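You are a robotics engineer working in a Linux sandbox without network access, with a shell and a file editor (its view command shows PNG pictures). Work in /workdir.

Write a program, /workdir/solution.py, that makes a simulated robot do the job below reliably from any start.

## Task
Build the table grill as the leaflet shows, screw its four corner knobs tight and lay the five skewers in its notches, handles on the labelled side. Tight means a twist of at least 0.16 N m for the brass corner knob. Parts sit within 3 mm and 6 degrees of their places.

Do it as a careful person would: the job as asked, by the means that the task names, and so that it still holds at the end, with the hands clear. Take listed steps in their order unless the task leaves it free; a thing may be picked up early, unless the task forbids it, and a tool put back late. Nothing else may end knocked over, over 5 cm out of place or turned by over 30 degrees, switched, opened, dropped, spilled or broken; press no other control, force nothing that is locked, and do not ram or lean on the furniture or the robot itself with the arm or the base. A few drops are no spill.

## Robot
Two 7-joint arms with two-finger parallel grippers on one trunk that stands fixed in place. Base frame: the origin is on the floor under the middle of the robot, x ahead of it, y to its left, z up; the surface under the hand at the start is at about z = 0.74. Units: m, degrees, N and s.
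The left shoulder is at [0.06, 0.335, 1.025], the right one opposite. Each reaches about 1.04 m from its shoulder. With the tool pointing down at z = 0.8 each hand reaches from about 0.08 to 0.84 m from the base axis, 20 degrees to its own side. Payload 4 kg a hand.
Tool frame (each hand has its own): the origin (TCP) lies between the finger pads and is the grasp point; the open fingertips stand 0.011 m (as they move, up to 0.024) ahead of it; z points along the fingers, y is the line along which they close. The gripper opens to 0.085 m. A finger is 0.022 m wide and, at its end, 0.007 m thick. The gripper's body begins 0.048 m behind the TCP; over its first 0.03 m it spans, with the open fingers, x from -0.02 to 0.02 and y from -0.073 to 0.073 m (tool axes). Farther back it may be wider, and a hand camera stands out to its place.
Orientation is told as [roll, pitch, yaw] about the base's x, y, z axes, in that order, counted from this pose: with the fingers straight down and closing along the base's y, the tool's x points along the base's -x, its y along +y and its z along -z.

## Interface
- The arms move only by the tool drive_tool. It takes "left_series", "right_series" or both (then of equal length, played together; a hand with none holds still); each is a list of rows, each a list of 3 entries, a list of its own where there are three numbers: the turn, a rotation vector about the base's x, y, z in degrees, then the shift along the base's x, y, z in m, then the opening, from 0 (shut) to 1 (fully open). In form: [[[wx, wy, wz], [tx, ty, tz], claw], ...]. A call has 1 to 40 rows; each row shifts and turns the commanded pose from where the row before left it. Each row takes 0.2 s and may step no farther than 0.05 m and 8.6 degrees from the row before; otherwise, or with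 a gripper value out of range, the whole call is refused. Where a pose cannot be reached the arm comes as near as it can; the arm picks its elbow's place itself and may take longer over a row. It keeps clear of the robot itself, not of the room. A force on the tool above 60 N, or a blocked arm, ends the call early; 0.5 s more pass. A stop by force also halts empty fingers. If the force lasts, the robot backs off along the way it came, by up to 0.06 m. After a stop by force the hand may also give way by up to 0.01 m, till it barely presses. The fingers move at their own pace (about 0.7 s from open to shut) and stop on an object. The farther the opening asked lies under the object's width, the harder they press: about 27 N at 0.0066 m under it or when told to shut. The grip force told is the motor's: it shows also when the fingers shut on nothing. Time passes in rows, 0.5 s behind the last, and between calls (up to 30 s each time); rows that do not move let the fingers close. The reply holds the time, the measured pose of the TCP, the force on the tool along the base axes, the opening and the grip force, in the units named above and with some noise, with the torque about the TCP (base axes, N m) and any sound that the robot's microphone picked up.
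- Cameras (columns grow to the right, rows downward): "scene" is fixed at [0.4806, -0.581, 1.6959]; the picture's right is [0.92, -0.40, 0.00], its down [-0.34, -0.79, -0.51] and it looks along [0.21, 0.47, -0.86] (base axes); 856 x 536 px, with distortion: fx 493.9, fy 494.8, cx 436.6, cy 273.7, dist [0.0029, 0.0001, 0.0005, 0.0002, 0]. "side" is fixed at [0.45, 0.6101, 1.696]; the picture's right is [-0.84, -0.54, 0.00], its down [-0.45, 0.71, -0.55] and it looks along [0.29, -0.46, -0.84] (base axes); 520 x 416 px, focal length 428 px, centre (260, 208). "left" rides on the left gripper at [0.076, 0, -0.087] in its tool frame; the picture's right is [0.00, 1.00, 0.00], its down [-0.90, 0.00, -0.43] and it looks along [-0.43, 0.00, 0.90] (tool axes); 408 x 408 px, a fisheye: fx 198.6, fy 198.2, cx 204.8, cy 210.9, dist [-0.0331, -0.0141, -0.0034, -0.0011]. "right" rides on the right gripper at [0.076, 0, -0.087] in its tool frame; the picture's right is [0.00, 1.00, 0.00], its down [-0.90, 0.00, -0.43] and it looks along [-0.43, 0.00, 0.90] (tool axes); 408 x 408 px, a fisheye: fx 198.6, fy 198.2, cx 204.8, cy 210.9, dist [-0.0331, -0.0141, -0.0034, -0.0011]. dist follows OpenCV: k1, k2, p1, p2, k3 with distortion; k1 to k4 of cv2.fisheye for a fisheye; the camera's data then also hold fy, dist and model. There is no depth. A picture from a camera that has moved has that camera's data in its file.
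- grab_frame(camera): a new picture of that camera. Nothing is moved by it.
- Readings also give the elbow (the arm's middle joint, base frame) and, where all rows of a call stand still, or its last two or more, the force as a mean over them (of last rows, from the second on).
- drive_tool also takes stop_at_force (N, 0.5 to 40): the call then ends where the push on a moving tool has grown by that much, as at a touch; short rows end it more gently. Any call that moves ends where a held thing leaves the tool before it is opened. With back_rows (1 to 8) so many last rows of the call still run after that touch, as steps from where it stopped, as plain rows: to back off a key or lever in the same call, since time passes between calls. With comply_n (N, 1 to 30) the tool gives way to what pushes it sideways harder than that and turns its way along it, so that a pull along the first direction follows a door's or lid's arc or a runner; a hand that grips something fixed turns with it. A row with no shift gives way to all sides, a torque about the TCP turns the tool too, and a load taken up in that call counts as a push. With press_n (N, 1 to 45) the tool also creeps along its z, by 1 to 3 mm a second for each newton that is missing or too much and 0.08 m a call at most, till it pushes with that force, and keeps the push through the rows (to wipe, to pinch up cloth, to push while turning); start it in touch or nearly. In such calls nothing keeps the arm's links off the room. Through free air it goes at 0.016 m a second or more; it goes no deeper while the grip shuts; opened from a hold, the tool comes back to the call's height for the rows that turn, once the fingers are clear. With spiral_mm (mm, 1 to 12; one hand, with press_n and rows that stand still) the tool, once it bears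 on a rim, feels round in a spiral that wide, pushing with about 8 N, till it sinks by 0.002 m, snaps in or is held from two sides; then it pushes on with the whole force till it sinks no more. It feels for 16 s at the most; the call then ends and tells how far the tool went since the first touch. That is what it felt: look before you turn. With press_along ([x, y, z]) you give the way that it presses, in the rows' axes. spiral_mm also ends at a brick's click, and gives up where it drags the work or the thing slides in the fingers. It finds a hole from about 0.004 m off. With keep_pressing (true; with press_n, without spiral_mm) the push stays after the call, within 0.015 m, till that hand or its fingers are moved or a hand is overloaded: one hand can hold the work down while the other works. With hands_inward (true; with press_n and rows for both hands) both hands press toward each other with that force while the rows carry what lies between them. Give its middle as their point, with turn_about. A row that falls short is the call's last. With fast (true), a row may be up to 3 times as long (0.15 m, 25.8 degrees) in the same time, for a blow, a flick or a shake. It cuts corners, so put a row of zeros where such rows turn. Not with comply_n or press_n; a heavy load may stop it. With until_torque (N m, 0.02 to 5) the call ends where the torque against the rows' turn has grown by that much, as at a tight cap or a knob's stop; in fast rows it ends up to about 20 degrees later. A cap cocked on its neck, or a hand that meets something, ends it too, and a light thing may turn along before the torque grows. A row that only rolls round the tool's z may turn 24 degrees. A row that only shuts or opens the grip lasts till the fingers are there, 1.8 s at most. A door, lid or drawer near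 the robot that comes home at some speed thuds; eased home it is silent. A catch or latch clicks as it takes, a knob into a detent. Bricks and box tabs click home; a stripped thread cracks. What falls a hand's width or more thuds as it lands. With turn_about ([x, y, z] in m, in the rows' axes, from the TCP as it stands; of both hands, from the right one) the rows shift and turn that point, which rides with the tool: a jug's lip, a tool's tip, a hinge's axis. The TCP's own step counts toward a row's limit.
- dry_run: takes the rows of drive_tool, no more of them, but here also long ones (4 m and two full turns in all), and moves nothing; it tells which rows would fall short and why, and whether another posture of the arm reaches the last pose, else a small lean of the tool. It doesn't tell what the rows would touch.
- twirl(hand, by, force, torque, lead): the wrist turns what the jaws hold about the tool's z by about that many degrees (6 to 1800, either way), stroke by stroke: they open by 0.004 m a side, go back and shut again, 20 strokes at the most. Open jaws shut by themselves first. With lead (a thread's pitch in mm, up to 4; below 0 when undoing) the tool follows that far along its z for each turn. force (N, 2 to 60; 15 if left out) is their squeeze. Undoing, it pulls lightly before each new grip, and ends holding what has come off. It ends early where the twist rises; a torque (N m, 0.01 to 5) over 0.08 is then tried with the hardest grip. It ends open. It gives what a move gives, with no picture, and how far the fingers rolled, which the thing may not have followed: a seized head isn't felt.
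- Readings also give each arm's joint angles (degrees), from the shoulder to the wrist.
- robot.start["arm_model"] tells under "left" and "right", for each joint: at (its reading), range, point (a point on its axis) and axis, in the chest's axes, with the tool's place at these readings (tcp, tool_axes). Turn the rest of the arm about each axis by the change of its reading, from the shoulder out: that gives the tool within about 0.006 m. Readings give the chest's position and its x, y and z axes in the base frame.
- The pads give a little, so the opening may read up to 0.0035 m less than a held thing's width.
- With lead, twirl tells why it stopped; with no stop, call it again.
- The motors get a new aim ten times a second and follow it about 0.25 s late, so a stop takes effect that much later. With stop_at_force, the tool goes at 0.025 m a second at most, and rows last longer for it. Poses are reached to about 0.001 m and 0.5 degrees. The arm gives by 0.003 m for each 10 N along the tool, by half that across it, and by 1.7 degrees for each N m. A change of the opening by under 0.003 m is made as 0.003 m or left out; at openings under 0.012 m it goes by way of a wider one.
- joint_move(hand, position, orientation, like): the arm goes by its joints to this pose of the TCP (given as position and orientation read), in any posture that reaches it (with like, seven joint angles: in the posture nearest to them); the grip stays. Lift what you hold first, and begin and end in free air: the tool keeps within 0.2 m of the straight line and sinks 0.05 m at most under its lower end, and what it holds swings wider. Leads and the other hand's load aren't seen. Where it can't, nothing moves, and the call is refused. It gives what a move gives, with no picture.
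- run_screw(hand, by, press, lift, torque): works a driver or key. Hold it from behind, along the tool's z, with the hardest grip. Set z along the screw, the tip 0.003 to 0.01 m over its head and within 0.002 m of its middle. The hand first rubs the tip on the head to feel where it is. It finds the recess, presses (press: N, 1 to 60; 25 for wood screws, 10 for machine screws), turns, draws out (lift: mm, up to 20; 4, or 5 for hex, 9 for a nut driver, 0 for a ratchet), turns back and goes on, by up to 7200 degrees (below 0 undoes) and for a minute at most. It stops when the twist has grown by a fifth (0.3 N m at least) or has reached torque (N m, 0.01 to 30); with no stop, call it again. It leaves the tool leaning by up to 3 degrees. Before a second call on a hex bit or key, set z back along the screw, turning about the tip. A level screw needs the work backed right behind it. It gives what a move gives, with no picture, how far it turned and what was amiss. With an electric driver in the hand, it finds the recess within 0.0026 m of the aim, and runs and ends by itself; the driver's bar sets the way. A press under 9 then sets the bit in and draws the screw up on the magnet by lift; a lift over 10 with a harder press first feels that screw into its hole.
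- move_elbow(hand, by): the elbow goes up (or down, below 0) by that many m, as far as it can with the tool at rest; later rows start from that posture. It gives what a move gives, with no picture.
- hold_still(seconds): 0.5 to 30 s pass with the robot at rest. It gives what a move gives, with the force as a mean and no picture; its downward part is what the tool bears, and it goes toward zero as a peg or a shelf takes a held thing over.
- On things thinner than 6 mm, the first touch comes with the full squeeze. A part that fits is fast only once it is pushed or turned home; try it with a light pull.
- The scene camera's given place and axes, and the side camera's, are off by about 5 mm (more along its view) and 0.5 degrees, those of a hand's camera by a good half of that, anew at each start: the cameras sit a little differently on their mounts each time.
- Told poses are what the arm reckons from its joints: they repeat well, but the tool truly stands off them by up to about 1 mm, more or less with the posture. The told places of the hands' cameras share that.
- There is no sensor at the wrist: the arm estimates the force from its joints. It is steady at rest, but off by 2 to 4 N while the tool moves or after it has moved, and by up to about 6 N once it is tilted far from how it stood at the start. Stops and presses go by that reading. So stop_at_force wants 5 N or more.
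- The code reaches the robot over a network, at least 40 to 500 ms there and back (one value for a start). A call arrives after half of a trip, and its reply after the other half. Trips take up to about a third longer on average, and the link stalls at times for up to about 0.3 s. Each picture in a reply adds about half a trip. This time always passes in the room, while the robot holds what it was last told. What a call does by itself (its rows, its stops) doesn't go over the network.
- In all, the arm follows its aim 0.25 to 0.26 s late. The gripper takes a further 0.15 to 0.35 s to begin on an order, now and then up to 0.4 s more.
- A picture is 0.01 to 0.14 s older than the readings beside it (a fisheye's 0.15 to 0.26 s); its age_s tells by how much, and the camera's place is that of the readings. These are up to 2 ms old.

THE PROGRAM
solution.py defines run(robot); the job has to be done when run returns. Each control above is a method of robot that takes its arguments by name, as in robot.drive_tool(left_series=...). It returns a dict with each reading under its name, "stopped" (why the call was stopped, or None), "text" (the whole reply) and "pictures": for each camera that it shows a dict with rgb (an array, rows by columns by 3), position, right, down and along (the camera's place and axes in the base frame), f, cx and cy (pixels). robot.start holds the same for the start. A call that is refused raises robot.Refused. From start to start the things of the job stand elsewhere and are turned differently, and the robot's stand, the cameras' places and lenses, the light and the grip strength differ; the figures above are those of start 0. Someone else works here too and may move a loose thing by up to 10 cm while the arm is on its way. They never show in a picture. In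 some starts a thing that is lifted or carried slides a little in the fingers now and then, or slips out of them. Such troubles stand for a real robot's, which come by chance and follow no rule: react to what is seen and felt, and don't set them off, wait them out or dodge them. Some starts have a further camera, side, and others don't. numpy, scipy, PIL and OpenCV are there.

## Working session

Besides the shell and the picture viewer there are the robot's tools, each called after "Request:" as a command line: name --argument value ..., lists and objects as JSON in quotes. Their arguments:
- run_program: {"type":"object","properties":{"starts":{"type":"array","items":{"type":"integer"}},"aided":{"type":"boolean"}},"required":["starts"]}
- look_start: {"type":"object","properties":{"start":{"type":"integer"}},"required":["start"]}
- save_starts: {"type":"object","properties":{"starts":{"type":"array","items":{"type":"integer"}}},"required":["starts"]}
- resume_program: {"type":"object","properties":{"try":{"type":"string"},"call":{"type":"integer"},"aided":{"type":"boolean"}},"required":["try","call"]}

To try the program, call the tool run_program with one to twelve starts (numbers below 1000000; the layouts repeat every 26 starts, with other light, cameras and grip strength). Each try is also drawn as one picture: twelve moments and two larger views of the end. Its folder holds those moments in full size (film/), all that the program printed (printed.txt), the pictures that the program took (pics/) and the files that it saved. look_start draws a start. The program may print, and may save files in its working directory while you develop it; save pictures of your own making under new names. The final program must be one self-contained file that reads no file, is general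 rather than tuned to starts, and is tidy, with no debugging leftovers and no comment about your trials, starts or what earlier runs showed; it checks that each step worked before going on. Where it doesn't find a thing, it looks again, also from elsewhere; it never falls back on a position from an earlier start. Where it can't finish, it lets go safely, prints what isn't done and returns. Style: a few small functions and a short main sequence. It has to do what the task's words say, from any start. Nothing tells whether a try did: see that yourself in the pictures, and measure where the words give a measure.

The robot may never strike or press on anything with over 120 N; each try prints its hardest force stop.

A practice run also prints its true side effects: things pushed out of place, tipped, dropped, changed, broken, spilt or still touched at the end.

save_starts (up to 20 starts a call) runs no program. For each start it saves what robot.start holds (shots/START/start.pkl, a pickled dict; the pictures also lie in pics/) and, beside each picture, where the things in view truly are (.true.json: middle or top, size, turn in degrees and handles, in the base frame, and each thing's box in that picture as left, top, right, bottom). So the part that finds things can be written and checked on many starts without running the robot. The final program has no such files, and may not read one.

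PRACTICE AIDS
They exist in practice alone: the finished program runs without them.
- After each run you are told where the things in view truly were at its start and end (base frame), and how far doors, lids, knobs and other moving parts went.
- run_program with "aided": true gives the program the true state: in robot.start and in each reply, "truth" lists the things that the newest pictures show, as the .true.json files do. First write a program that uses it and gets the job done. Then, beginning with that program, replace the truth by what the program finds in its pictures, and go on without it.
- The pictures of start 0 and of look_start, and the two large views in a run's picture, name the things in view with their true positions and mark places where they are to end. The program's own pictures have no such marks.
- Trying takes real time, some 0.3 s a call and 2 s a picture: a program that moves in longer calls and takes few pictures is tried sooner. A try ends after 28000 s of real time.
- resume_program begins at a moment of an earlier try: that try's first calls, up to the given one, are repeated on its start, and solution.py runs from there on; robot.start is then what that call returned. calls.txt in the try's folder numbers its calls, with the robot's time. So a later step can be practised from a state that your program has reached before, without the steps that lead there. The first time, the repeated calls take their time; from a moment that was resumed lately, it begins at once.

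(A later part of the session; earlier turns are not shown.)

```bash
cd /workdir && cat src/f_plan.py; cat dev/notes.py; cat dev/x23.py
```

```text
# ---------------------------------------------------------------- planning

Plan = collections.namedtuple("Plan", "cost thing arm grasp start end final")
EASY = 7         # the effort up to which no other way is looked for
HOPELESS = 30    # the effort that stands for not yet knowing how to go on


def efforts(arm, kind, pose, solids, picking, allowed=True, lift=0.03):
    """For each grasp, the least effort of taking a part from a pose or bringing it there, and the like pose that has it."""
    poses = pose @ kind.same
    tools = poses[:, None] @ (kind.picks if picking else kind.holds)
    cost = np.where(allowed, np.maximum(arm.strain(tools), arm.strain(tools + lift * Z)), np.inf)
    for i, g in np.argwhere(np.isfinite(cost)):
        grasp = kind.grasps[g]
        gaps = solids.gaps(tools[i, g], hand_balls(grasp.opening if picking else grasp.width + RELEASE))
        cost[i, g] += 4 * np.exp(-gaps / 0.003).sum() + grasp.cost / 2 if gaps.min(initial=1) > 0 else np.inf
    return cost.min(0), poses[cost.argmin(0)]


def fewest(costs, count=12):
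    return np.isfinite(costs) & (costs <= np.sort(costs)[:count].max())


def free_rests(shop, thing):
    """Poses in which a thing could be put down, clear of the others and well clear of where the pan is or will be."""
    kind = thing.kind
    clutter = Solids.join([solids_of(shop.besides(shop.bench, thing)), shop.bench.solids[1:]])
    pans = Solids.join([PAN.solids.at(pose) for pose in (shop.pan.pose, shop.pan_home, shop.pan_goal)])
    for _ in range(10000):
        pose = shop.bench.pose @ kind.rest(shop.random)
        if clutter.gaps(pose, kind.hull).min(initial=1) > 0.015 and pans.gaps(pose, kind.hull).min(initial=1) > 0.06:
            yield pose


class Moves:
    """The ways of getting a thing to a goal; the more often it has failed, the more the choice is left to chance."""

    def __init__(self, shop, thing, goal):
        self.shop, self.thing, self.solids = shop, thing, solids_of(shop.besides(thing))
        kind, self.take = thing.kind, {}
        self.bring = {arm: efforts(arm, kind, goal, self.solids, False, kind.firm, kind.hover) for arm in shop.arms}
        for arm in shop.arms:
            cost, poses = efforts(arm, kind, thing.pose, self.solids, True)
            self.take[arm] = cost + np.clip(thing.tries - 1, 0, 4) * shop.random.random(len(cost)), poses
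        self.ease = min(cost.min() for cost, _ in self.take.values())
        self.direct = min((self.plan(arm, self.bring[arm], True) for arm in shop.arms), key=lambda plan: plan.cost)

    def plan(self, arm, bringing, final, extra=0):
        total = self.take[arm][0] + bringing[0] + extra
        g = total.argmin()
        return Plan(total[g], self.thing, arm, self.thing.kind.grasps[g], self.take[arm][1][g], bringing[1][g], final)

    def by_rest(self, best):
        """The best plan that puts it down where it is easier to take on from, if that is better than a given one."""
        shop, kind = self.shop, self.thing.kind
        enough = 40 + 120 // len(kind.same)
        for count, rest in enumerate(free_rests(shop, self.thing) if np.isfinite(self.ease) else ()):
            if count > enough * (1 if best.cost < HOPELESS else 6):
                break
            onward = min((efforts(arm, kind, rest, self.solids, True, fewest(cost, 24))[0] + cost).min() for arm, (cost, _) in self.bring.items())
            onward = 2 + min(onward, HOPELESS + angle(rest.z, Z) / 10)
            for arm in shop.arms if onward + self.ease < best.cost else ():
                bringing = efforts(arm, kind, rest, self.solids, False, fewest(self.take[arm][0], 24))
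                best = min(best, self.plan(arm, bringing, False, onward), key=lambda plan: plan.cost)
        return best


def plan_move(shop, things, goal, aside=False):
    """The easiest move of one of these things to a goal, or else aside to where it can be taken there from."""
    moves = min((Moves(shop, thing, goal) for thing in things), key=lambda moves: min(
        moves.direct.cost, EASY + 3 + moves.ease) + moves.thing.tries + 8 * norm(moves.thing.middle - shop.pan.pose.p))
    best = moves.direct._replace(cost=np.inf) if aside else moves.direct
    if best.cost > EASY:
        best = moves.by_rest(best)
    if not np.isfinite(best.cost):
        moves.thing.tries += 1
        raise OutOfReach(moves.thing)
    note(0, 'plan', best.thing.kind.name, best.arm.name, '%.1f' % best.cost, best.final, (best.thing.middle * 1000).round(), 'lean %.0f slant %.0f' % (angle(best.grasp.hold.z, -Z), angle(best.grasp.pick.z, best.grasp.hold.z)), '' if best.final else (best.end.p * 1000).round())  #dev
    return best


def solids_with_pan_at(shop, pose, *left_out):
    grill = solids_of(shop.grill).at(pose @ shop.pan.pose.inv())
    return Solids.join([grill, solids_of(shop.besides(*shop.grill, *left_out))])


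def least_effort(shop, thing, solids, allowed=True):
    """Of taking a thing."""
    return min(efforts(arm, thing.kind, thing.pose, solids, True, allowed)[0].min() for arm in shop.arms)


def plan_room(shop, thing):
    """The effort of taking a thing, and where the pan is for that; it may give way while its posts are free."""
    options = [(least_effort(shop, thing, solids_of(shop.besides(thing))), shop.pan.pose)]
    for size, way in itertools.product((0.015, 0.03), (X, -X, Y, -Y)) if options[0][0] > 2 * EASY and len(shop.grill) < 6 else ():
        pose = shop.pan.pose + size * way
        if not blockers(shop, pose):
            options.append((EASY + least_effort(shop, thing, solids_with_pan_at(shop, pose, thing)), pose))
    return min(options, key=lambda option: option[0])


def shut_in(shop, kind):
    """The parts whose turn comes after this kind's and that can be taken now, but hardly once the grill has grown."""
    for index in range(max(PARTS.index(kind) + 1, PARTS.index(END_WALL)), len(PARTS)):
        built = [Thing(PAN, shop.pan_home)] + [Thing(k, shop.pan_home @ seat) for k in PARTS[:index + 1] for seat in k.seats]
        for thing in shop.loose(PARTS[index]):
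            if thing.tries < 3 and solids_of(built).gaps(thing.pose, thing.kind.hull).min(initial=1) < 0.1:
                left = [other for other in shop.besides(thing, *shop.grill) if other.kind not in PARTS[:index]]
                then = least_effort(shop, thing, solids_of(left + built), thing.kind.firm)
                note(2, 'shut in?', thing.kind.name, '%.1f' % then)  #dev
                if then > EASY and then > plan_room(shop, thing)[0] + 2:
                    yield thing


def crowding(shop, things):
    """The loose parts close by these things, if none of these can be taken as it is."""
    if all(np.isinf(least_effort(shop, thing, solids_of(shop.besides(thing)))) for thing in things):
        for other in shop.besides(*things, *shop.grill):
            if other.kind in PARTS and other.tries < 3 and solids_of(things).gaps(other.pose, other.kind.hull).min(initial=1) < 0.04:
                yield other


def blockers(shop, goal):
    """The things that the pan would meet if it were slid to a goal."""
    start = shop.pan.pose
    way, low = start.nudged(np.c_[np.linspace(0, 1, 6)] * start.twist_to(goal)), PAN.hull[PAN.hull[:, 2] < 0.08]
    return [thing for thing in shop.besides(*shop.grill) if thing.solids.bar(way, low, 0.006)]


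def plan_slide(shop, kind, seat):
    """Where the pan has to be for a seat to be within easy reach; for the smaller parts, that is where it stood."""
    if kind not in (GRATE, LONG_WALL):
        return shop.pan_home if kind is END_WALL and len(shop.grill) < 6 else shop.pan.pose

    def effort(twist):
        goal = shop.pan.pose.nudged(twist)
        in_the_way = blockers(shop, goal) if any(twist) else []
        if any(thing.kind not in PARTS or thing.kind is LONG_WALL for thing in in_the_way):
            return np.inf
        solids = solids_with_pan_at(shop, goal, *in_the_way, *shop.loose(kind))
        least = min(efforts(arm, kind, goal @ seat, solids, False, kind.firm, kind.hover)[0].min() for arm in shop.arms)
        return least + norm(twist[:3]) / 40 + abs(twist[5]) / 12 + 3 * len(in_the_way)

    twists = sorted(grid((0, -15, -30, -60, -90), [0], [0], [0], [0], range(-20, 21, 5)), key=norm)
    best = twists[0] if effort(twists[0]) < 5 else min(twists, key=effort)
    if any(best): note(0, 'slide', best, effort(best))  #dev
    return shop.pan.pose.nudged(best)


import pickle, time
np.set_printoptions(precision=1, suppress=True, linewidth=200)
DEV = dict(n=0, shop=None, log=None)
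def start_notes(shop):
    DEV['shop'] = shop; DEV['log'] = open('log.txt', 'w')
def note(level, *a):
    if DEV['shop'] is None: return
    line = '%4.0f c%3.0f p%d ' % (DEV['shop'].arms[0].state['time'], time.process_time(), DEV['n']) + '  ' * level + ' '.join(map(str, a))
    print(line, file=DEV['log'], flush=True)
_print = print
def print(*a, **k):
    if 'file' not in k: note(0, '!!', *a)
    _print(*a, **k)
def keep_picture(shop, arm, picture):
    DEV['n'] += 1
    st = {k: v for k, v in arm.state.items() if k not in ('pictures', 'arm_model')}
    pic = dict(picture); pic['rgb'] = cv2.imencode('.png', picture['rgb'])[1]
    d = dict(arm=arm.name, pic=pic, state=st, others=shop.other(arm).body,
             arms={a.name: (a.eye.p, a.eye.R, a.bias, a.white) for a in shop.arms},
             things=[(t.kind.name, np.array(t.pose.p), np.array(t.pose.R), t.seat is not None, t is arm.load) for t in shop.things])
    pickle.dump(d, open('p%03d.pkl' % DEV['n'], 'wb'))
    DEV.setdefault('truth', []).insert(0, st.get('truth') or [])
TRUE = {'pan': ('pan', (0, 0, 0.061), 90), 'grate': ('grate', (0, 0, 0.014), 90), 'long wall': ('notched', (0, 0, 0.035), 0),
        'end wall': ('end wall', (0, -0.014, 0.035), 0), 'knob': ('knob', (0, 0, 0.01175), None), 'skewer': ('skewer', (0, 0, 0), 90)}
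def judge(shop, thing, tag, level=1):
    key, centre, dyaw = TRUE[thing.kind.name]; c = thing.pose @ vec(*centre); text = ''
    lists = DEV.get('truth', [])[:40 if tag == 'found' else 2]
    near = [t for l in lists for t in l if key in t['name']]
    if near:
        t = min(near, key=lambda t: round(norm(t['centre'] - c), 2 + (tag == 'found')) if tag == 'found' else norm(t['centre'] - c) > 0.02)
        if norm(t['centre'] - c) > 0.02: t = min(near, key=lambda t: norm(t['centre'] - c))
        yaw = np.degrees(np.arctan2(thing.pose.x[1], thing.pose.x[0]))
        text = 'err %s yaw %.1f tilt %.1f/%.1f' % ((c - t['centre']) * 1000, 0 if dyaw is None else (yaw - t['yaw'] - dyaw + 90) % 180 - 90, angle(thing.pose.z, Z), t['tilt'])
    note(level, tag, thing.kind.name, (c * 1000).round(), text)
KEYS = {0: [0.4419, 0.1268, 1.0612], 1: [0.4462, 0.1102, 1.0862], 2: [0.5416, 0.0495, 1.0967], 3: [0.5029, 0.2048, 1.0571], 4: [0.495, 0.2255, 1.0127], 5: [0.4924, 0.2299, 1.0405], 6: [0.5216, 0.1518, 1.0177], 7: [0.5286, 0.1261, 1.0177], 8: [0.4113, 0.2056, 1.0898], 9: [0.4223, 0.181, 1.1117], 10: [0.4531, 0.0794, 1.0262], 11: [0.4995, 0.2139, 1.0402], 12: [0.5112, 0.1847, 1.033], 13: [0.4725, 0.2691, 1.0501], 14: [0.4883, 0.2399, 1.0089], 15: [0.4676, 0.2768, 1.0192], 16: [0.4636, 0.2835, 1.1047], 17: [0.4733, 0.2674, 1.0507], 18: [0.4199, 0.1867, 1.0712], 19: [0.4407, 0.1301, 1.0624], 20: [0.4416, 0.1284, 1.0755], 21: [0.4907, 0.2334, 1.0686], 22: [0.4777, 0.26, 1.056], 23: [0.4461, 0.1105, 1.1121], 24: [0.3246, 0.5567, 1.0609], 25: [0.4935, 0.2263, 1.0649]}

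def knob_truth(arm):
    r = arm.robot.grab_frame(camera=arm.name)
    return [(t['centre'], t['yaw']) for t in r.get('truth', []) if 'knob' in t['name'] and norm(t['centre'] - arm.pose.p) < 0.04 or 'pan' in t['name']]

_undone, _fit, _shut_in = undone, fit, shut_in
EX = dict(key=None, drops=collections.Counter())
MIX = {1: 'K', 10: 'K', 24: 'K', 15: 'LS', 19: 'LS', 7: 'LS', 0: 'k', 4: 'k', 8: 'L', 9: 'E', 5: 'GS', 20: 'LS'}
DROPS = {0: {KNOB: 5}, 4: {KNOB: 5}, 8: {LONG_WALL: 2}, 9: {END_WALL: 3}, 5: {GRATE: 2, SKEWER: 3}}
def undone(shop):
    if EX['key'] is None:
        EX['key'] = min(KEYS, key=lambda k: norm(vec(*KEYS[k]) - shop.arms[0].read('position')))
    mix = MIX[EX['key']]; words = {'K': 'knob', 'k': 'fitting knob', 'L': 'long', 'S': 'skewer', 'E': 'end', 'G': 'grate'}
    if EX['key'] == 5: mix = 'GS'
    if shop.arms[0].state['time'] > 850: return {}
    return {n: s for n, s in _undone(shop).items() if 'finding' in n or any(words[m] in n for m in mix)}
def shut_in(shop, kind):
    return [t for t in _shut_in(shop, kind) if t.kind is SKEWER] if MIX[EX['key']] == 'LS' else []
def plan_slide(shop, kind, seat, old=plan_slide):
    return old(shop, kind, seat) if kind in (GRATE, LONG_WALL) else shop.pan.pose
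def fit(shop, arm, seat):
    thing = arm.load
    if EX['drops'][thing.kind] < DROPS.get(EX['key'], {}).get(thing.kind, 0):
        EX['drops'][thing.kind] += 1
        f = Fitting(shop, arm, seat)
        rows = arm.rows(arm.path(arm.route(f.above(thing.kind.hover) @ arm.hold, shop.obstacles(arm))))
        n = min(len(rows) - 1, 2 + 2 * (EX['drops'][thing.kind] % 3))
        rows = rows[:n] + [[r[0], r[1], (arm.gap + 0.015) / OPEN] for r in rows[n:n + 3]]
        arm.opening = arm.gap + 0.015
        arm.drive(rows)
        thing.pose, arm.load = arm.pose @ arm.hold.inv(), None
        note(0, 'STAGED DROP', thing.kind.name, (thing.middle * 1000).round())
        arm.open_to(0)
        raise Slip(thing)
    return _fit(shop, arm, seat)
def withdraw(shop, old=withdraw):
    old(shop)
    if EX['key'] in (0, 20):
        arm = shop.arms[EX['key'] == 20]
        shop.go(arm, hand_down((0.62, 0.2 * arm.side, 0.98), 100, 20, 0))
        note(0, 'before', arm.read('joint angles'), arm.pose.twist_to(arm.reckon(np.array([arm.read('joint angles')]))[0]))
        arm.unwind(shop.obstacles(arm))
        note(0, 'after', arm.read('joint angles'), arm.pose.twist_to(arm.reckon(np.array([arm.read('joint angles')]))[0]))
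        shop.park(arm)
```

```bash
cd /workdir && cat src/g_skills.py
```

```text
# ---------------------------------------------------------------- handling the parts

def lift_clear(shop, arm):
    """Lifts the load until it is free, and draws it out sideways from under whatever overhangs it."""
    solids, heights = solids_of(shop.besides(arm.load)), np.arange(0.004, 0.12, 0.004)[:, None] * Z
    poses = arm.pose + heights
    free = (solids.clearance(poses, arm.balls[-len(arm.load.kind.hull):]) > 0.002) & np.isfinite(arm.strain(poses))
    low = poses[free.argmax()]
    for out in low + np.vstack([0 * X] + [size * turn(Z, range(0, 360, 30)) @ X for size in (0.015, 0.03, 0.06, 0.1, 0.15)]):
        way = Pose.join([Pose(np.linspace(low.p, out.p, 10), low.R), out + heights[::2]])
        if np.isfinite(arm.strain(way[:14])).all() and not solids.bar(way, arm.balls, 0.006):
            break
    else:
        out = low
    if norm(out.p - low.p) > 0: note(0, 'drawn out', (out.p - low.p) * 1000)  #dev
    arm.move(low, out, out + Z * max(0.03 + arm.pose.p[2] - low.p[2], 0.004), step=0.005)


def pick(shop, plan, views):
    arm, thing, grasp = plan.arm, plan.thing, plan.grasp
    shop.park(shop.other(arm))
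    thing.pose, arm.opening = plan.start, grasp.opening
    shop.go(arm, (thing.pose @ grasp.pick).back(0.055))
    shop.refine(thing, views + [shop.look(arm)], 0.2)
    tool = thing.pose @ grasp.pick
    if np.abs((plan.start @ grasp.pick).twist_to(tool)).max() > 16:
        raise Trouble(f"the {thing.kind.name} lies otherwise than it seemed")
    arm.settle(tool.back(0.035))
    arm.move(tool, step=0.005, stop_at_force=6)
    short = tool.twist_to(arm.pose)
    if norm(short[:3]) > 4:
        raise Trouble(f"the fingers met something on the way to the {thing.kind.name}")
    arm.open_to(0)
    note(1, 'gap', arm.gap, 'short', short)  #dev
    if not max(0.4 * grasp.width, grasp.width - 0.005) < arm.gap < max(grasp.width + 0.004, grasp.opening - 0.016):
        raise Gone(thing)
    arm.load, arm.hold = thing, grasp.hold.nudged(short * IN_PADS)
    arm.grasp, arm.plan = grasp._replace(hold=arm.hold), plan


def let_go(arm):
    arm.load.pose = arm.pose @ arm.hold.inv()
    arm.load = None
    arm.open_to(arm.grasp.width + RELEASE)
    arm.move(arm.pose.back(0.04), step=0.015)


def lower(arm, pose, force=6):
    """Lowers the load to a pose or until it bears on something; tells how far above the pose it is then."""
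    tool = pose @ arm.hold
    arm.move(tool + -0.0015 * Z, step=0.005, stop_at_force=force)
    return arm.pose.p[2] - tool.p[2]


def put_down(shop, arm, pose):
    shop.go(arm, pose @ arm.hold + 0.025 * Z)
    lower(arm, pose)
    let_go(arm)


def shake_down(arm, start, end, size):
    """Lowers the load a little while it sways and twists by up to so many millimetres, to find a narrow gap."""
    reach = norm(arm.load.kind.corners[:, :2]).max() / MM
    t = np.linspace(0, 1, 25)
    sway = size * np.minimum(1, 6 * (1 - t))[:, None] * np.c_[0.7 * sin(720 * t), sin(1440 * t), 0 * t, 0 * t, 0 * t, 0 * t]
    sway[:, 5] = np.degrees(size * sin(1080 * t) / reach) * 0.7
    path = Pose(start.p + t[:, None] * (end.p - start.p), start.R).nudged(sway) @ arm.hold
    arm.drive(arm.rows(Pose.join([arm.pose, path]), 1))


class Fitting:
    """Brings a held part into its seat, guided by the cameras."""

    def __init__(self, shop, arm, seat):
        self.shop, self.arm, self.kind, self.cameras = shop, arm, arm.load.kind, [arm]
        self.seat = self.kind.like(seat, shop.pan.pose.inv() @ arm.plan.end)

    def above(self, height, aside=0 * X):
        return self.shop.pan.pose @ (self.seat + height * Z + aside)

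    def arrive(self, aside=0 * X):
        shop, arm = self.shop, self.arm
        pose = self.above(self.kind.hover, aside)
        shop.go(arm, pose @ arm.hold)
        if self.kind.watch is not None:
            watcher, arm.load.pose = shop.other(arm), pose
            watcher.opening = 0
            points = np.vstack([self.above(h * self.kind.hover) @ self.kind.landmarks for h in (1, 0.7)])
            shop.go_to_see(watcher, points, 4 * (1 - np.abs(SIGHTS @ arm.pose.R @ self.kind.watch)), arm.load)
            self.cameras.append(watcher)

    def observe(self, scale):
        self.arm.load.pose = self.arm.pose @ self.arm.hold.inv()
        views = [self.shop.look(camera) for camera in self.cameras]
        self.shop.register(views)
        self.shop.see_load(self.arm, views, scale)
        return self.arm.load.pose

    def line_up(self, height, within, aside=0 * X, scale=0.4):
        self.arm.settle(self.above(height, aside) @ self.arm.hold)
        for _ in range(3):
            pose = self.observe(scale)
            target = self.above(height, aside)
            off = norm(pose @ self.kind.corners - target @ self.kind.corners).max()
            note(1, 'line up', height, target.twist_to(pose))  #dev
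            self.arm.settle(target @ self.arm.hold)
            if off < within:
                return

    def grate(self):
        inward = -0.012 * np.sign(self.seat.p[1]) * Y
        self.arrive(inward)
        for size in (0, 1.0, 1.8):
            self.line_up(self.kind.hover, 0.002, inward, 1)
            self.arm.settle(self.above(0.009) @ self.arm.hold)
            if size:
                shake_down(self.arm, self.above(0.007), self.above(0.003), size)
            if lower(self.arm, self.above(0)) < 0.002:
                return True
        return False

    def wall(self):
        self.arrive()
        self.line_up(self.kind.hover, 0.003, scale=1)
        for size in (0.4, 0.9, 1.5, 2.5):
            self.line_up(0.075, 0.0016)
            shake_down(self.arm, self.above(0.0715), self.above(0.066), size)
            pose = self.observe(0.4)
            feet = (self.above(0).inv() @ pose @ (self.kind.corners[:8] * (1, 1, 0)))[:, 2]
            note(1, 'feet', feet[[0, -1]] * 1000, self.above(0.066).twist_to(pose), self.arm.read('force'))  #dev
            if feet.max() < 0.0685:
                self.arm.move(self.above(0.06) @ self.arm.hold, step=0.002)
                return any(lower(self.arm, self.above(0), 8) < 0.003 for _ in range(3))
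        return False

    def knob(self):
        self.arrive()
        for _ in range(2):
            self.line_up(self.kind.hover, 0.002, scale=1)
            height = lower(self.arm, self.above(0))
            note(1, 'knob height', height)  #dev
            if height > 0.0025:
                self.arm.drive(self.arm.rows(self.arm.pose[None], 2), press_n=10, spiral_mm=4, press_along=[0, 0, -1])
                height = self.arm.pose.p[2] - (self.above(0) @ self.arm.hold).p[2]
                note(1, 'knob height', height)  #dev
            if -0.005 < height < 0.0025:
                return True
            self.arm.move(self.arm.pose + (self.kind.hover - height) * Z, step=0.005)
        return False

    def skewer(self):
        self.arrive()
        self.line_up(self.kind.hover, 0.004, scale=1)
        self.line_up(0.02, 0.002)
        lower(self.arm, self.above(0.002))
        return True


FITTINGS = {GRATE: Fitting.grate, LONG_WALL: Fitting.wall, END_WALL: Fitting.wall, KNOB: Fitting.knob, SKEWER: Fitting.skewer}


def seated(shop, thing, seat):
    """Tells whether a thing, as last seen, is in a seat, and notes it. A knob may have sunk down its thread."""
    twists = (shop.pan.pose @ seat).twist_to(thing.pose @ thing.kind.same)
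    if thing.kind is KNOB:
        twists[:, 2] -= twists[:, 2].clip(-THREAD / MM, 0)
        twists *= (0.5, 0.5, 0.5, 0, 0, 0) if shop.turned[seat] else 1
    misfit = np.abs(twists / thing.kind.tolerance).max(1).min()
    if misfit < 10: note(0, 'misfit', thing.kind.name, '%.2f' % misfit)  #dev
    thing.seat = seat if misfit < 1 else None
    if misfit < 1:
        thing.pose = shop.pan.pose @ seat
    return misfit < 1


def fit(shop, arm, seat):
    """Puts the part in the hand into its seat, lets go and looks whether it is in."""
    thing, shop.turned[seat] = arm.load, 0
    if not FITTINGS[thing.kind](Fitting(shop, arm, seat)):
        raise Trouble(f"the {thing.kind.name} did not go in")
    let_go(arm)
    views = [shop.look(shop.other(arm))] if thing.kind.watch is not None else []
    views += shop.inspect(arm, thing)
    shop.register(views)
    shop.refine(thing, views, 0.3)
    seated(shop, thing, seat)


def carry(shop, things, seat, aside=False):
    """Moves one of these things into a seat, or else aside; one that turns out to be in the seat is left there."""
    plan = plan_move(shop, things, shop.pan.pose @ seat, aside)
    thing, plan.arm.opening = plan.thing, 0
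    thing.tries += 1
    views = shop.inspect(plan.arm, thing)
    if norm(thing.pose.p - shop.pan.pose @ seat.p) < 0.02:
        shop.register(views)
    shop.refine(thing, views)
    if not seated(shop, thing, seat):
        if shop.turned[seat] and thing.pose.p[2] > TABLE + 0.1:
            raise Gone(shop.pan)
        plan = plan_move(shop, [thing], shop.pan.pose @ seat, aside)
        pick(shop, plan, views)
        lift_clear(shop, plan.arm)
        if plan.final:
            return fit(shop, plan.arm, seat)
        put_down(shop, plan.arm, plan.end)
        thing.tries -= 2 - aside


def set_aside(shop, thing):
    room = plan_room(shop, thing)[1]
    if room is not shop.pan.pose:
        slide_pan(shop, room)
    carry(shop, [thing], min(thing.kind.seats, key=lambda seat: norm(shop.pan.pose @ seat.p - thing.pose.p)), True)


def slide_pan(shop, goal):
    """Slides the pan over the table with a hand on each of its near posts."""
    grips = {arm: hand_down((-0.0618, 0.127 * arm.side, 0.108), -90 * arm.side) for arm in shop.arms}
    shop.park(shop.arms[1])
    for arm, grip in grips.items():
        arm.opening = 0.04
        shop.go(arm, shop.pan.pose @ grip + 0.06 * Z)
    shop.register([shop.look(arm) for arm in shop.arms])
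    for arm, grip in grips.items():
        if arm.move(shop.pan.pose @ grip, step=0.005, stop_at_force=8):
            raise Trouble("the fingers met something on the way to a post")
    for arm in shop.arms:
        arm.open_to(0)
    way = shop.pan.pose.nudged(np.linspace(0, 1, 30)[:, None] * shop.pan.pose.twist_to(goal))
    arm.call("drive_tool", **{f"{arm.name}_series": arm.rows(way @ grip, 1) for arm, grip in grips.items()})
    left, right = (arm.pose @ grip.inv() for arm, grip in grips.items())
    shop.place_pan(levelled(left.nudged(left.twist_to(right) / 2)))
    for arm in shop.arms:
        arm.open_to(0.04)
        arm.move(arm.pose.back(0.06), step=0.015, rest=1)
    shop.register([shop.look(arm) for arm in shop.arms])


def plan_strokes(shop, knob):
    """The arm, the tool's pose on a knob's head, and how far it can roll to each side of that pose."""
    solids, options = solids_of(shop.besides(knob)), []
    lean, toward, flip = grid(range(0, 25, 2), range(0, 360, 10), (0, 180)).T
    tools = hand_down(knob.pose @ (0.013 * Z), toward + flip, lean, toward).back(tip_reach(0.024) - 0.006)
    for arm, half in itertools.product(shop.arms, (120, 84, 60, 48, 36)):
        rolls = spun(Z, np.linspace(-half, half, 9))
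        cost = arm.strain(tools[:, None] @ rolls).max(1) + lean * sin(min(half, 90)) / 3 + 120 / half
        cost += min(knob.tries, 3) * shop.random.random(len(cost))
        options += [(cost[i], arm, tools[i], half, rolls) for i in np.argsort(cost)[:10] if np.isfinite(cost[i])]
    for _, arm, tool, half, rolls in sorted(options, key=lambda option: option[0]):
        if solids.clearance(tool @ rolls + -THREAD * Z, hand_balls(KNOB_PLAY)).min() > 0:
            return arm, tool, half
    raise Trouble("no way to turn the knob")


def run_down(arm, tool, half, strokes):
    """Turns a loose knob by some strokes, each begun by rolling back with open fingers."""
    def roll(degrees, opening):
        return [[(0 * X).tolist(), [0, 0, 0], opening / OPEN]] + [[(degrees * tool.z).tolist(), [0, 0, 0], opening / OPEN]] * (half // 12)

    arm.settle(tool @ spun(Z, half))
    arm.opening = 0
    arm.drive((roll(-24, KNOB_PLAY) + roll(24, 0)) * strokes, fast=True)
    note(1, 'strokes', '%.4f' % arm.gap, np.round(arm.read('ft_torque'), 2).tolist(), arm.read('force'), knob_truth(arm))  #dev
    gripped = 0.02 < arm.gap < 0.029
    arm.open_to(KNOB_PLAY)
    return gripped


def take_off(shop, knob):
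    """Lifts a knob off its stud, unless it has taken the thread."""
    plan = plan_move(shop, [knob], knob.pose)
    pick(shop, plan, [])
    if plan.arm.move(plan.arm.pose + 0.02 * Z, step=0.005, stop_at_force=8):
        return let_go(plan.arm)
    knob.seat = None


def tighten(shop, seat):
    """Screws down a knob that sits on its stud: quickly while it must be loose, then feeling for the twist."""
    knob, full = shop.occupant(seat), 360 * THREAD / PITCH
    arm, top, half = plan_strokes(shop, knob)
    note(0, 'tighten', arm.name, half, '%.0f' % angle(top.z, -Z))  #dev
    knob.tries += 1
    shop.park(shop.other(arm))
    arm.opening = KNOB_PLAY
    shop.go(arm, top @ spun(Z, half) + 0.03 * Z)
    if arm.move(top @ spun(Z, half), step=0.005, stop_at_force=6) and arm.pose.p[2] > top.p[2] + 0.004:
        raise Gone(knob)
    while strokes := int(min(full - 400 - shop.turned[seat], 400) // (2 * half)):
        if not run_down(arm, top + -THREAD * shop.turned[seat] / full * Z, half, strokes):
            raise Gone(knob)
        shop.turned[seat] += 2 * half * strokes
    arm.move(top @ spun(Z, -min(half, 45)) + -THREAD * shop.turned[seat] / full * Z, rest=1)
    reply = arm.call("twirl", hand=arm.name, by=1200, force=15, torque=TIGHT, lead=PITCH / MM)
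    note(0, 'twirl', shop.turned[seat], arm.state['stopped'], arm.state.get('fingers rolled'), knob_truth(arm))  #dev
    arm.open_to(KNOB_PLAY)
    arm.move(arm.pose + 0.04 * Z, step=0.015)
    if "rose" not in str(reply["stopped"]):
        take_off(shop, knob)
        raise Trouble("the knob did not get tight")
    shop.tight.add(seat)


def install(shop, kind, seat):
    """Makes the next move toward having a part in this seat."""
    shop.started = True
    for arm in shop.arms:
        if arm.load is not None:
            return fit(shop, arm, seat) if arm.plan.final else put_back(shop, arm)
    loose = shop.loose(kind)
    in_seat = [thing for thing in loose if norm(thing.middle - shop.pan.pose @ seat @ kind.spot) < kind.hover + 0.01]
    if not loose:
        return shop.search_around(shop.pan.pose.p)
    if not in_seat:
        shop.pan_goal = plan_slide(shop, kind, seat)
        slide = norm(shop.pan.pose.twist_to(shop.pan_goal) * (1, 1, 1, 2, 2, 2)) > 9
        for thing in itertools.chain(crowding(shop, loose), shut_in(shop, kind), blockers(shop, shop.pan_goal) if slide else ()):
            return set_aside(shop, thing)
        if slide:
            return slide_pan(shop, shop.pan_goal)
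    carry(shop, in_seat or loose, seat)


def last_look(shop):
    """Makes sure that the knobs are down and that the skewers still lie in their notches."""
    shop.checked = True
    for arm in shop.arms:
        things = [thing for thing in shop.things if thing.kind in (KNOB, SKEWER) and thing.seat.p[1] * arm.side >= 0]
        shop.park(shop.other(arm))
        arm.opening = 0
        views = shop.views_of(arm, np.vstack([thing.pose @ thing.kind.landmarks[::4] for thing in things]), 3)
        shop.register(views)
        for thing in things:
            seat = thing.seat
            thing.pose += -THREAD * Z * (thing.kind is KNOB)
            shop.refine(thing, views, 0.3)
            if thing.pose.p[2] > (shop.pan.pose @ seat).p[2] - THREAD / 2:
                shop.tight.discard(seat)
            seated(shop, thing, seat)


def put_back(shop, arm):
    """Puts the load down on the table, if it can be put there as it is held."""
    thing = arm.load
    held, rests = np.array([grasp is arm.plan.grasp for grasp in thing.kind.grasps]), itertools.islice(free_rests(shop, thing), 60)
    options = [efforts(arm, thing.kind, rest, solids_of(shop.besides(thing)), False, held) for rest in rests]
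    cost, poses = min(options, key=lambda option: option[0].min())
    if np.isfinite(cost.min()):
        put_down(shop, arm, poses[held.argmax()])


def recover(shop):
    """After a trouble: gets the hands clear and empty, and looks for what has gone astray."""
    for arm in shop.arms:
        if arm.load is not None:
            lift_clear(shop, arm)
            put_back(shop, arm)
        elif shop.obstacles(arm).gaps(arm.pose, arm.balls).min(initial=1) < 0.02 or arm.gap > 0.001 and arm.opening == 0:
            arm.open_to(min(max(arm.opening, arm.gap + RELEASE * (arm.gap > 0.001)), OPEN))
            arm.move(arm.pose.back(0.04), step=0.015)
    while shop.lost:
        shop.search_around(shop.lost.pop())


def undone(shop):
    """The steps that are left, by name and in their order."""
    steps = {} if shop.oriented else {"finding the parts": shop.get_bearings}
    for kind in PARTS:
        for number, seat in enumerate(kind.seats, 1):
            if shop.occupant(seat) is None:
                steps[f"fitting {kind.name} {number}"] = functools.partial(install, shop, kind, seat)
            if kind is KNOB and seat not in shop.tight:
                steps[f"tightening knob {number}"] = functools.partial(tighten, shop, seat)
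    if not shop.checked:
        steps["the last look"] = functools.partial(last_look, shop)
    return steps


def withdraw(shop):
    """Puts back what is still held and takes the hands away."""
    for arm in shop.arms:
        with contextlib.suppress(Trouble):
            if arm.load is not None:
                put_down(shop, arm, arm.plan.start)
            shop.park(arm)


def run(robot):
    shop, tries, troubled = Shop(robot), collections.Counter(), False
    start_notes(shop)  #dev
    while steps := undone(shop):
        name = next(iter(steps))
        tries[name] += 1
        if tries[name] > 24:
            break
        try:
            recover(shop) if troubled else steps[name]()
            troubled = False
        except Trouble as trouble:
            print(f"While {name}: {trouble}.")
            troubled = True
            if isinstance(trouble, Gone):
                shop.forget(trouble.args[0])
    withdraw(shop)
    print(f"Not done: {', '.join(steps)}." if steps else "The grill is built, its knobs are tight and the skewers lie in it.")
```

```bash
cd /workdir && ls runs | tail -15; grep -rh -i "spiral\|felt\|held from" runs/*/printed.txt runs/*/log.txt 2>/dev/null | cut -c1-400 | sort | uniq -c | sort -rn | head -8; grep -h "knob height" runs/0{1,2}*/log.txt | awk '{print $NF}' | awk '{printf "%.1f ", $1*1000}' | fold -w 200; echo; cat tmp/zoom.py; python3 dev/lg.py 023_start20 | grep -n -i "skewer" | head -60
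```

```text
022_start20
022_start24
022_start6
023_start0
023_start1
023_start10
023_start15
023_start19
023_start20
023_start24
023_start4
023_start5
023_start7
023_start8
023_start9
      1 >> spiral 36.0 stopped in row 3 (right hand): it sank and bears again, or is held from two sides; the commanded pose is now the measured one | position: [0.6404, -0.1449, 0.8844] / orientation: [0.1, -0.2, 179.6] / force: [0.2, -0.8, 2.1] / mean force: [0.78, -1.12, 5.53] / ft_torque: [0.23, 0.09, 0.08] / finger_gap: 0.0232 / grip_force: 22.8 / the right tool went since the first touch: [-0.0001, 
      1 >> spiral 32.7 stopped in row 3 (right hand): it sank and bears again, or is held from two sides; the commanded pose is now the measured one | position: [0.6391, -0.1457, 0.8846] / orientation: [-0.2, 0.1, 179.9] / force: [-0.9, 1.3, -0.2] / mean force: [-1.45, 1.3, 3.58] / ft_torque: [-0.26, -0.23, 0.19] / finger_gap: 0.0237 / grip_force: 26.8 / the right tool went since the first touch: [-0.0012
      1 >> spiral 31.8 stopped in row 3 (right hand): it sank and bears again, or is held from two sides; the commanded pose is now the measured one | position: [0.6396, -0.1459, 0.884] / orientation: [-0.3, 0.5, 179.3] / force: [-0.5, -1.6, 1.7] / mean force: [-0.05, -2.18, 5.41] / ft_torque: [0.04, -0.16, 0.09] / finger_gap: 0.0233 / grip_force: 21.1 / the right tool went since the first touch: [-0.0001
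      1 >> spiral 214.1 stopped in row 3 (right hand): it sank and bears again, or is held from two sides; the commanded pose is now the measured one | position: [0.7647, -0.1448, 0.8836] / orientation: [0.0, 14.8, -179.9] / force: [0.1, -1.3, 0.1] / mean force: [-0.17, -1.93, 3.59] / ft_torque: [0.24, 0.02, 0.16] / finger_gap: 0.024 / grip_force: 31.1 / the right tool went since the first touch: [0.0001,
      1 >> spiral 200.1 None | right_position: [0.6239, -0.1394, 0.8135] / right_orientation: [-1.3, -1.7, -150.4] / right_force: [1.7, 1.7, 0.2] / right_mean force: [0.65, 0.35, 1.8] / right_ft_torque: [-0.1, -0.08, 0.19] / right_finger_gap: 0.0156 / right_grip_force: 0.0 / the right tool went since the first touch: [0.0055, 0.005, -0.063]
      1 >> spiral 192.4 stopped in row 3 (right hand): it sank and bears again, or is held from two sides; the commanded pose is now the measured one | position: [0.7601, -0.1453, 0.8131] / orientation: [-0.1, 15.1, -179.9] / force: [0.9, 0.8, 1.3] / mean force: [-2.2, 0.89, 0.56] / ft_torque: [-0.33, 0.06, 0.04] / finger_gap: 0.0232 / grip_force: 29.6 / the right tool went since the first touch: [-0.0039
      1 >> spiral 183.2 stopped in row 3 (right hand): it sank and bears again, or is held from two sides; the commanded pose is now the measured one | position: [0.7601, -0.1454, 0.8855] / orientation: [0.1, 15.3, -179.8] / force: [-1.6, -1.2, 2.9] / mean force: [-1.89, -0.89, 5.16] / ft_torque: [0.15, -0.11, 0.06] / finger_gap: 0.0233 / grip_force: 22.8 / the right tool went since the first touch: [-0.0
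0.2 3.3 -3.2 0.6 2.0 0.7 4.8 -3.0 2.5 -3.8 0.2 -1.0 1.7 10.3 -2.6 -1.3 2.3 3.4 -2.0 3.6 -2.5 -1.0 1.3 0.2 -0.2 2.5 1.9 0.1 1.0 2.2 -0.3 0.3 -0.4 2.4 7.3 -2.9 5.6 -3.4 -2.2 3.2 -2.6 -0.4 -0.6 0.8 6.2 1
.4 0.3 3.7 -2.2 7.8 2.3 6.7 1.1 -0.1 -0.1 6.5 1.8 -0.1 -0.0 3.2 -3.4 5.6 0.2 4.3 -0.6 5.2 -0.5 4.3 2.5 8.6 1.9 5.1 -0.1 5.8 -4.0 1.9 1.1 9.1 8.5 7.8 7.4 1.5 1.7 
"""zoom.py RUN kind n... : crops round the held/nearest thing of a kind, with truth (green) and belief (red)"""
exec(open('/workdir/dev/pk.py').read().split("if __name__")[0])
def crop(v,centre,items,half=40,scale=5):
    u=v.project(centre); x0,y0=int(u[0])-half,int(u[1])-half
    im=cv2.copyMakeBorder(np.ascontiguousarray(v.rgb[:,:,::-1]),200,200,200,200,0)[y0+200:y0+200+2*half,x0+200:x0+200+2*half]
    im=cv2.resize(im,None,fx=scale,fy=scale,interpolation=cv2.INTER_CUBIC)
    for pts,c in items:
        for q in v.project(pts): cv2.circle(im,tuple(((q-(x0,y0)+0.5)*scale-0.5).round().astype(int).tolist()),1,c,-1)
    return im
def outline_pts(kind,pose,v):
    points, a, b = np.moveaxis(kind.edges, 1, 0); eye = pose.inv() @ v.camera.p
    fa, fb = dot(eye - points, a) > 0, dot(eye - points, b) > 0
    keep=(fa != fb) | (fa & (dot(a, b) < 0.7))
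    return pose@points[keep]
if __name__=='__main__':
    run=sys.argv[1]; ims=[]
    for n in map(int,sys.argv[2:]):
        v=view_at(run,n); s=shop_at(run,n); t=min([t for t in s.things if t.kind.name==os.environ.get("K","knob")],key=lambda t:min(norm(t.middle-a.pose.p) for a in s.arms)-t.middle[2])
        key=TRUE[t.kind.name][0]; tr=[x for x in v.truth if key in x['name']]; items=[]
        pose=t.pose
        if tr:
            tr=min(tr,key=lambda x:norm(x['centre']-t.middle)); pose=t.pose+(tr['centre']-t.pose@vec(*TRUE[t.kind.name][1]))
        ims.append(crop(v,pose@t.kind.spot,[(outline_pts(t.kind,pose,v),(0,255,0))] if not os.environ.get('N') else [],int(os.environ.get('H',40)),int(os.environ.get('Z',4))))
        cv2.putText(ims[-1],str(n),(5,20),0,0.7,(255,255,255),2)
    sheet(ims,min(len(ims),4))
1:134 p24 plan skewer left 17.4 False [805. 9. 746.] lean 45 slant 5 [720. 428. 745.]
3:335 p51 plan skewer right 1.5 True [ 605. -315. 760.] lean 12 slant 0 
4:352 p54 refined 0.81 1.14 skewer [ 698. -315. 760.] err [-2.5 -0.1 0.1] yaw -0.1 tilt 0.3/0.0
7:401 p61 plan skewer right 1.3 True [ 605. -359. 760.] lean 12 slant 0 
8:437 p66 held skewer [670. 29. 892.] err [-2.7 0.7 0.5] yaw -0.5 tilt 0.7/0.0
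9:445 p68 held skewer [671. 29. 862.] err [-2.6 0.3 -0.2] yaw 0.0 tilt 0.1/0.0
10:464 p71 refined 0.97 0.69 skewer [671. 29. 843.] err [-2.8 0.2 0.5] yaw 0.0 tilt 0.1/0.0
11:464 p71 plan skewer right 1.4 True [ 604. -403. 761.] lean 12 slant 0 
12:526 p81 plan skewer left 3.4 True [669. 522. 749.] lean 12 slant 0 
13:536 p83 refined 0.91 0.82 skewer [701. 432. 747.] err [-0.3 -0.9 2.3] yaw 0.2 tilt 1.6/2.0
14:536 p83 plan skewer left 3.1 True [669. 522. 750.] lean 12 slant 0 
15:541 p84 refined 0.99 1.15 skewer [701. 432. 747.] err [-0.2 -1. 2.4] yaw 0.2 tilt 1.6/2.0
17:598 p93 plan skewer right 11.6 False [ 865. -495. 748.] lean 12 slant 0 [ 556. -380. 745.]
18:644 p98 refined 1.10 1.07 skewer [ 531. -310. 743.] err [-0.7 1.7 -2.3] yaw 0.1 tilt 2.6/2.0
19:644 p98 plan skewer left 5.4 True [ 505. -219. 747.] lean 24 slant 0 
20:653 p99 refined 1.11 1.11 skewer [ 531. -310. 742.] err [-0.9 1.7 -3. ] yaw 0.1 tilt 2.7/2.0
22:676 p103 held skewer [ 669. -103. 892.] err [-3.5 -0.1 1. ] yaw -0.3 tilt 0.3/0.0
27:725 p110 !! The grill is built, its knobs are tight and the skewers lie in it.
```

```bash
cd /workdir && cat dev/pk.py && K=skewer H=60 Z=4 python3 tmp/zoom.py 023_start20 52 53 54 65 66 69 70 71
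```

```text
import sys,time,pickle,os,glob; sys.path.insert(0,'/workdir/dev'); import vw
for f in sorted(glob.glob('/workdir/src/[a-z]_*.py')): exec(compile(open(f).read(),f,'exec'))
DEBUG=os.environ.get('D')
np.set_printoptions(precision=1, suppress=True, linewidth=200)
def note(level,*a):
    if DEBUG: print('   ',*a)
def judge(*a,**k): pass
KINDS={k.name:k for k in (PAN,BENCH,LEAFLET,*PARTS)}
class FakeRobot: pass
def raw(run,n): return pickle.load(open('/workdir/runs/%s/p%03d.pkl'%(run,n),'rb'))
def shop_at(run,n):
    d=raw(run,n); r=FakeRobot(); r.start=d['state']; shop=Shop(r)
    for a in shop.arms:
        p,R,a.bias,a.white=d['arms'][a.name]; a.eye=Pose(p,turn(rotvec(R)))
    for name,p,R,seated,held in d['things']:
        t=Thing(KINDS[name],Pose(p,turn(rotvec(R)))); t.seat=True if seated else None; t.held=held; shop.things.append(t)
        if name=='pan': shop.pan=t
        if name=='bench': shop.bench=t
    shop.truth=d['state'].get('truth')
    return shop
def view_at(run,n,shop=None):
    d=raw(run,n); s=shop_at(run,n); arm=s.arms[d['arm']=='right']; pic=dict(d['pic']); pic['rgb']=cv2.imdecode(pic['rgb'],1)
    v=View(pic,arm,d['others'])
    if shop is not None: v.arm=shop.arms[d['arm']=='right']
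    v.truth=d['state'].get('truth'); v.tool=arm.pose
    return v
def draw(view,things,scale=2,colour=(0,255,0)):
    im=cv2.resize(np.ascontiguousarray(view.rgb[:,:,::-1]),None,fx=scale,fy=scale,interpolation=cv2.INTER_CUBIC)
    for k,p in things:
        q=k.patches[:,:3]*MM; P=np.vstack([k.edges[:,0],np.reshape(k.marks,(-1,7))[:,:3]*MM]) if k.edge_boxes else np.vstack([q[np.abs(dot(unit(k.patches[:,3:6]),unit(p.inv()@view.camera.p-q)))<0.3],k.line_points])
        for u in view.project(p@P): cv2.circle(im,tuple(((u+0.5)*scale-0.5).round().astype(int).tolist()),0,colour,-1)
    return im
def sheet(ims,cols,path='/workdir/tmp/o.png'):
    ims=list(ims)+[ims[0]*0]*(-len(ims)%cols)
    cv2.imwrite(path,np.vstack([np.hstack(ims[i:i+cols]) for i in range(0,len(ims),cols)]))
TRUE = {'pan': ('pan', (0, 0, 0.061), 90), 'grate': ('grate', (0, 0, 0.014), 90), 'long wall': ('notched', (0, 0, 0.035), 0),
        'end wall': ('end wall', (0, -0.014, 0.035), 0), 'knob': ('knob', (0, 0, 0.01175), None), 'skewer': ('skewer', (0, 0, 0), 90)}
def err(kind,pose,truth):
    key,centre,dyaw=TRUE[kind.name]; c=pose@vec(*centre); near=[t for t in truth if key in t['name']]
    if not near: return np.full(5,np.nan)
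    t=min(near,key=lambda t:norm(t['centre']-c)); yaw=np.degrees(np.arctan2(pose.x[1],pose.x[0]))
    return np.r_[(c-t['centre'])*1000, 0 if dyaw is None else (yaw-t['yaw']-dyaw+90)%180-90, angle(pose.z,Z)-t['tilt']]
if __name__=='__main__':
    run=sys.argv[1]; ims=[]
    for n in sys.argv[2:]:
        n=int(n); v=view_at(run,n); s=shop_at(run,n)
        im=draw(v,[(t.kind,t.pose) for t in s.things if t.kind not in (BENCH,)] if not os.environ.get('N') else [],float(os.environ.get('S',1.5)))
        cv2.putText(im,str(n),(5,20),0,0.7,(255,255,255),2); ims.append(im)
    sheet(ims,min(len(ims),int(os.environ.get('C',3))))
```

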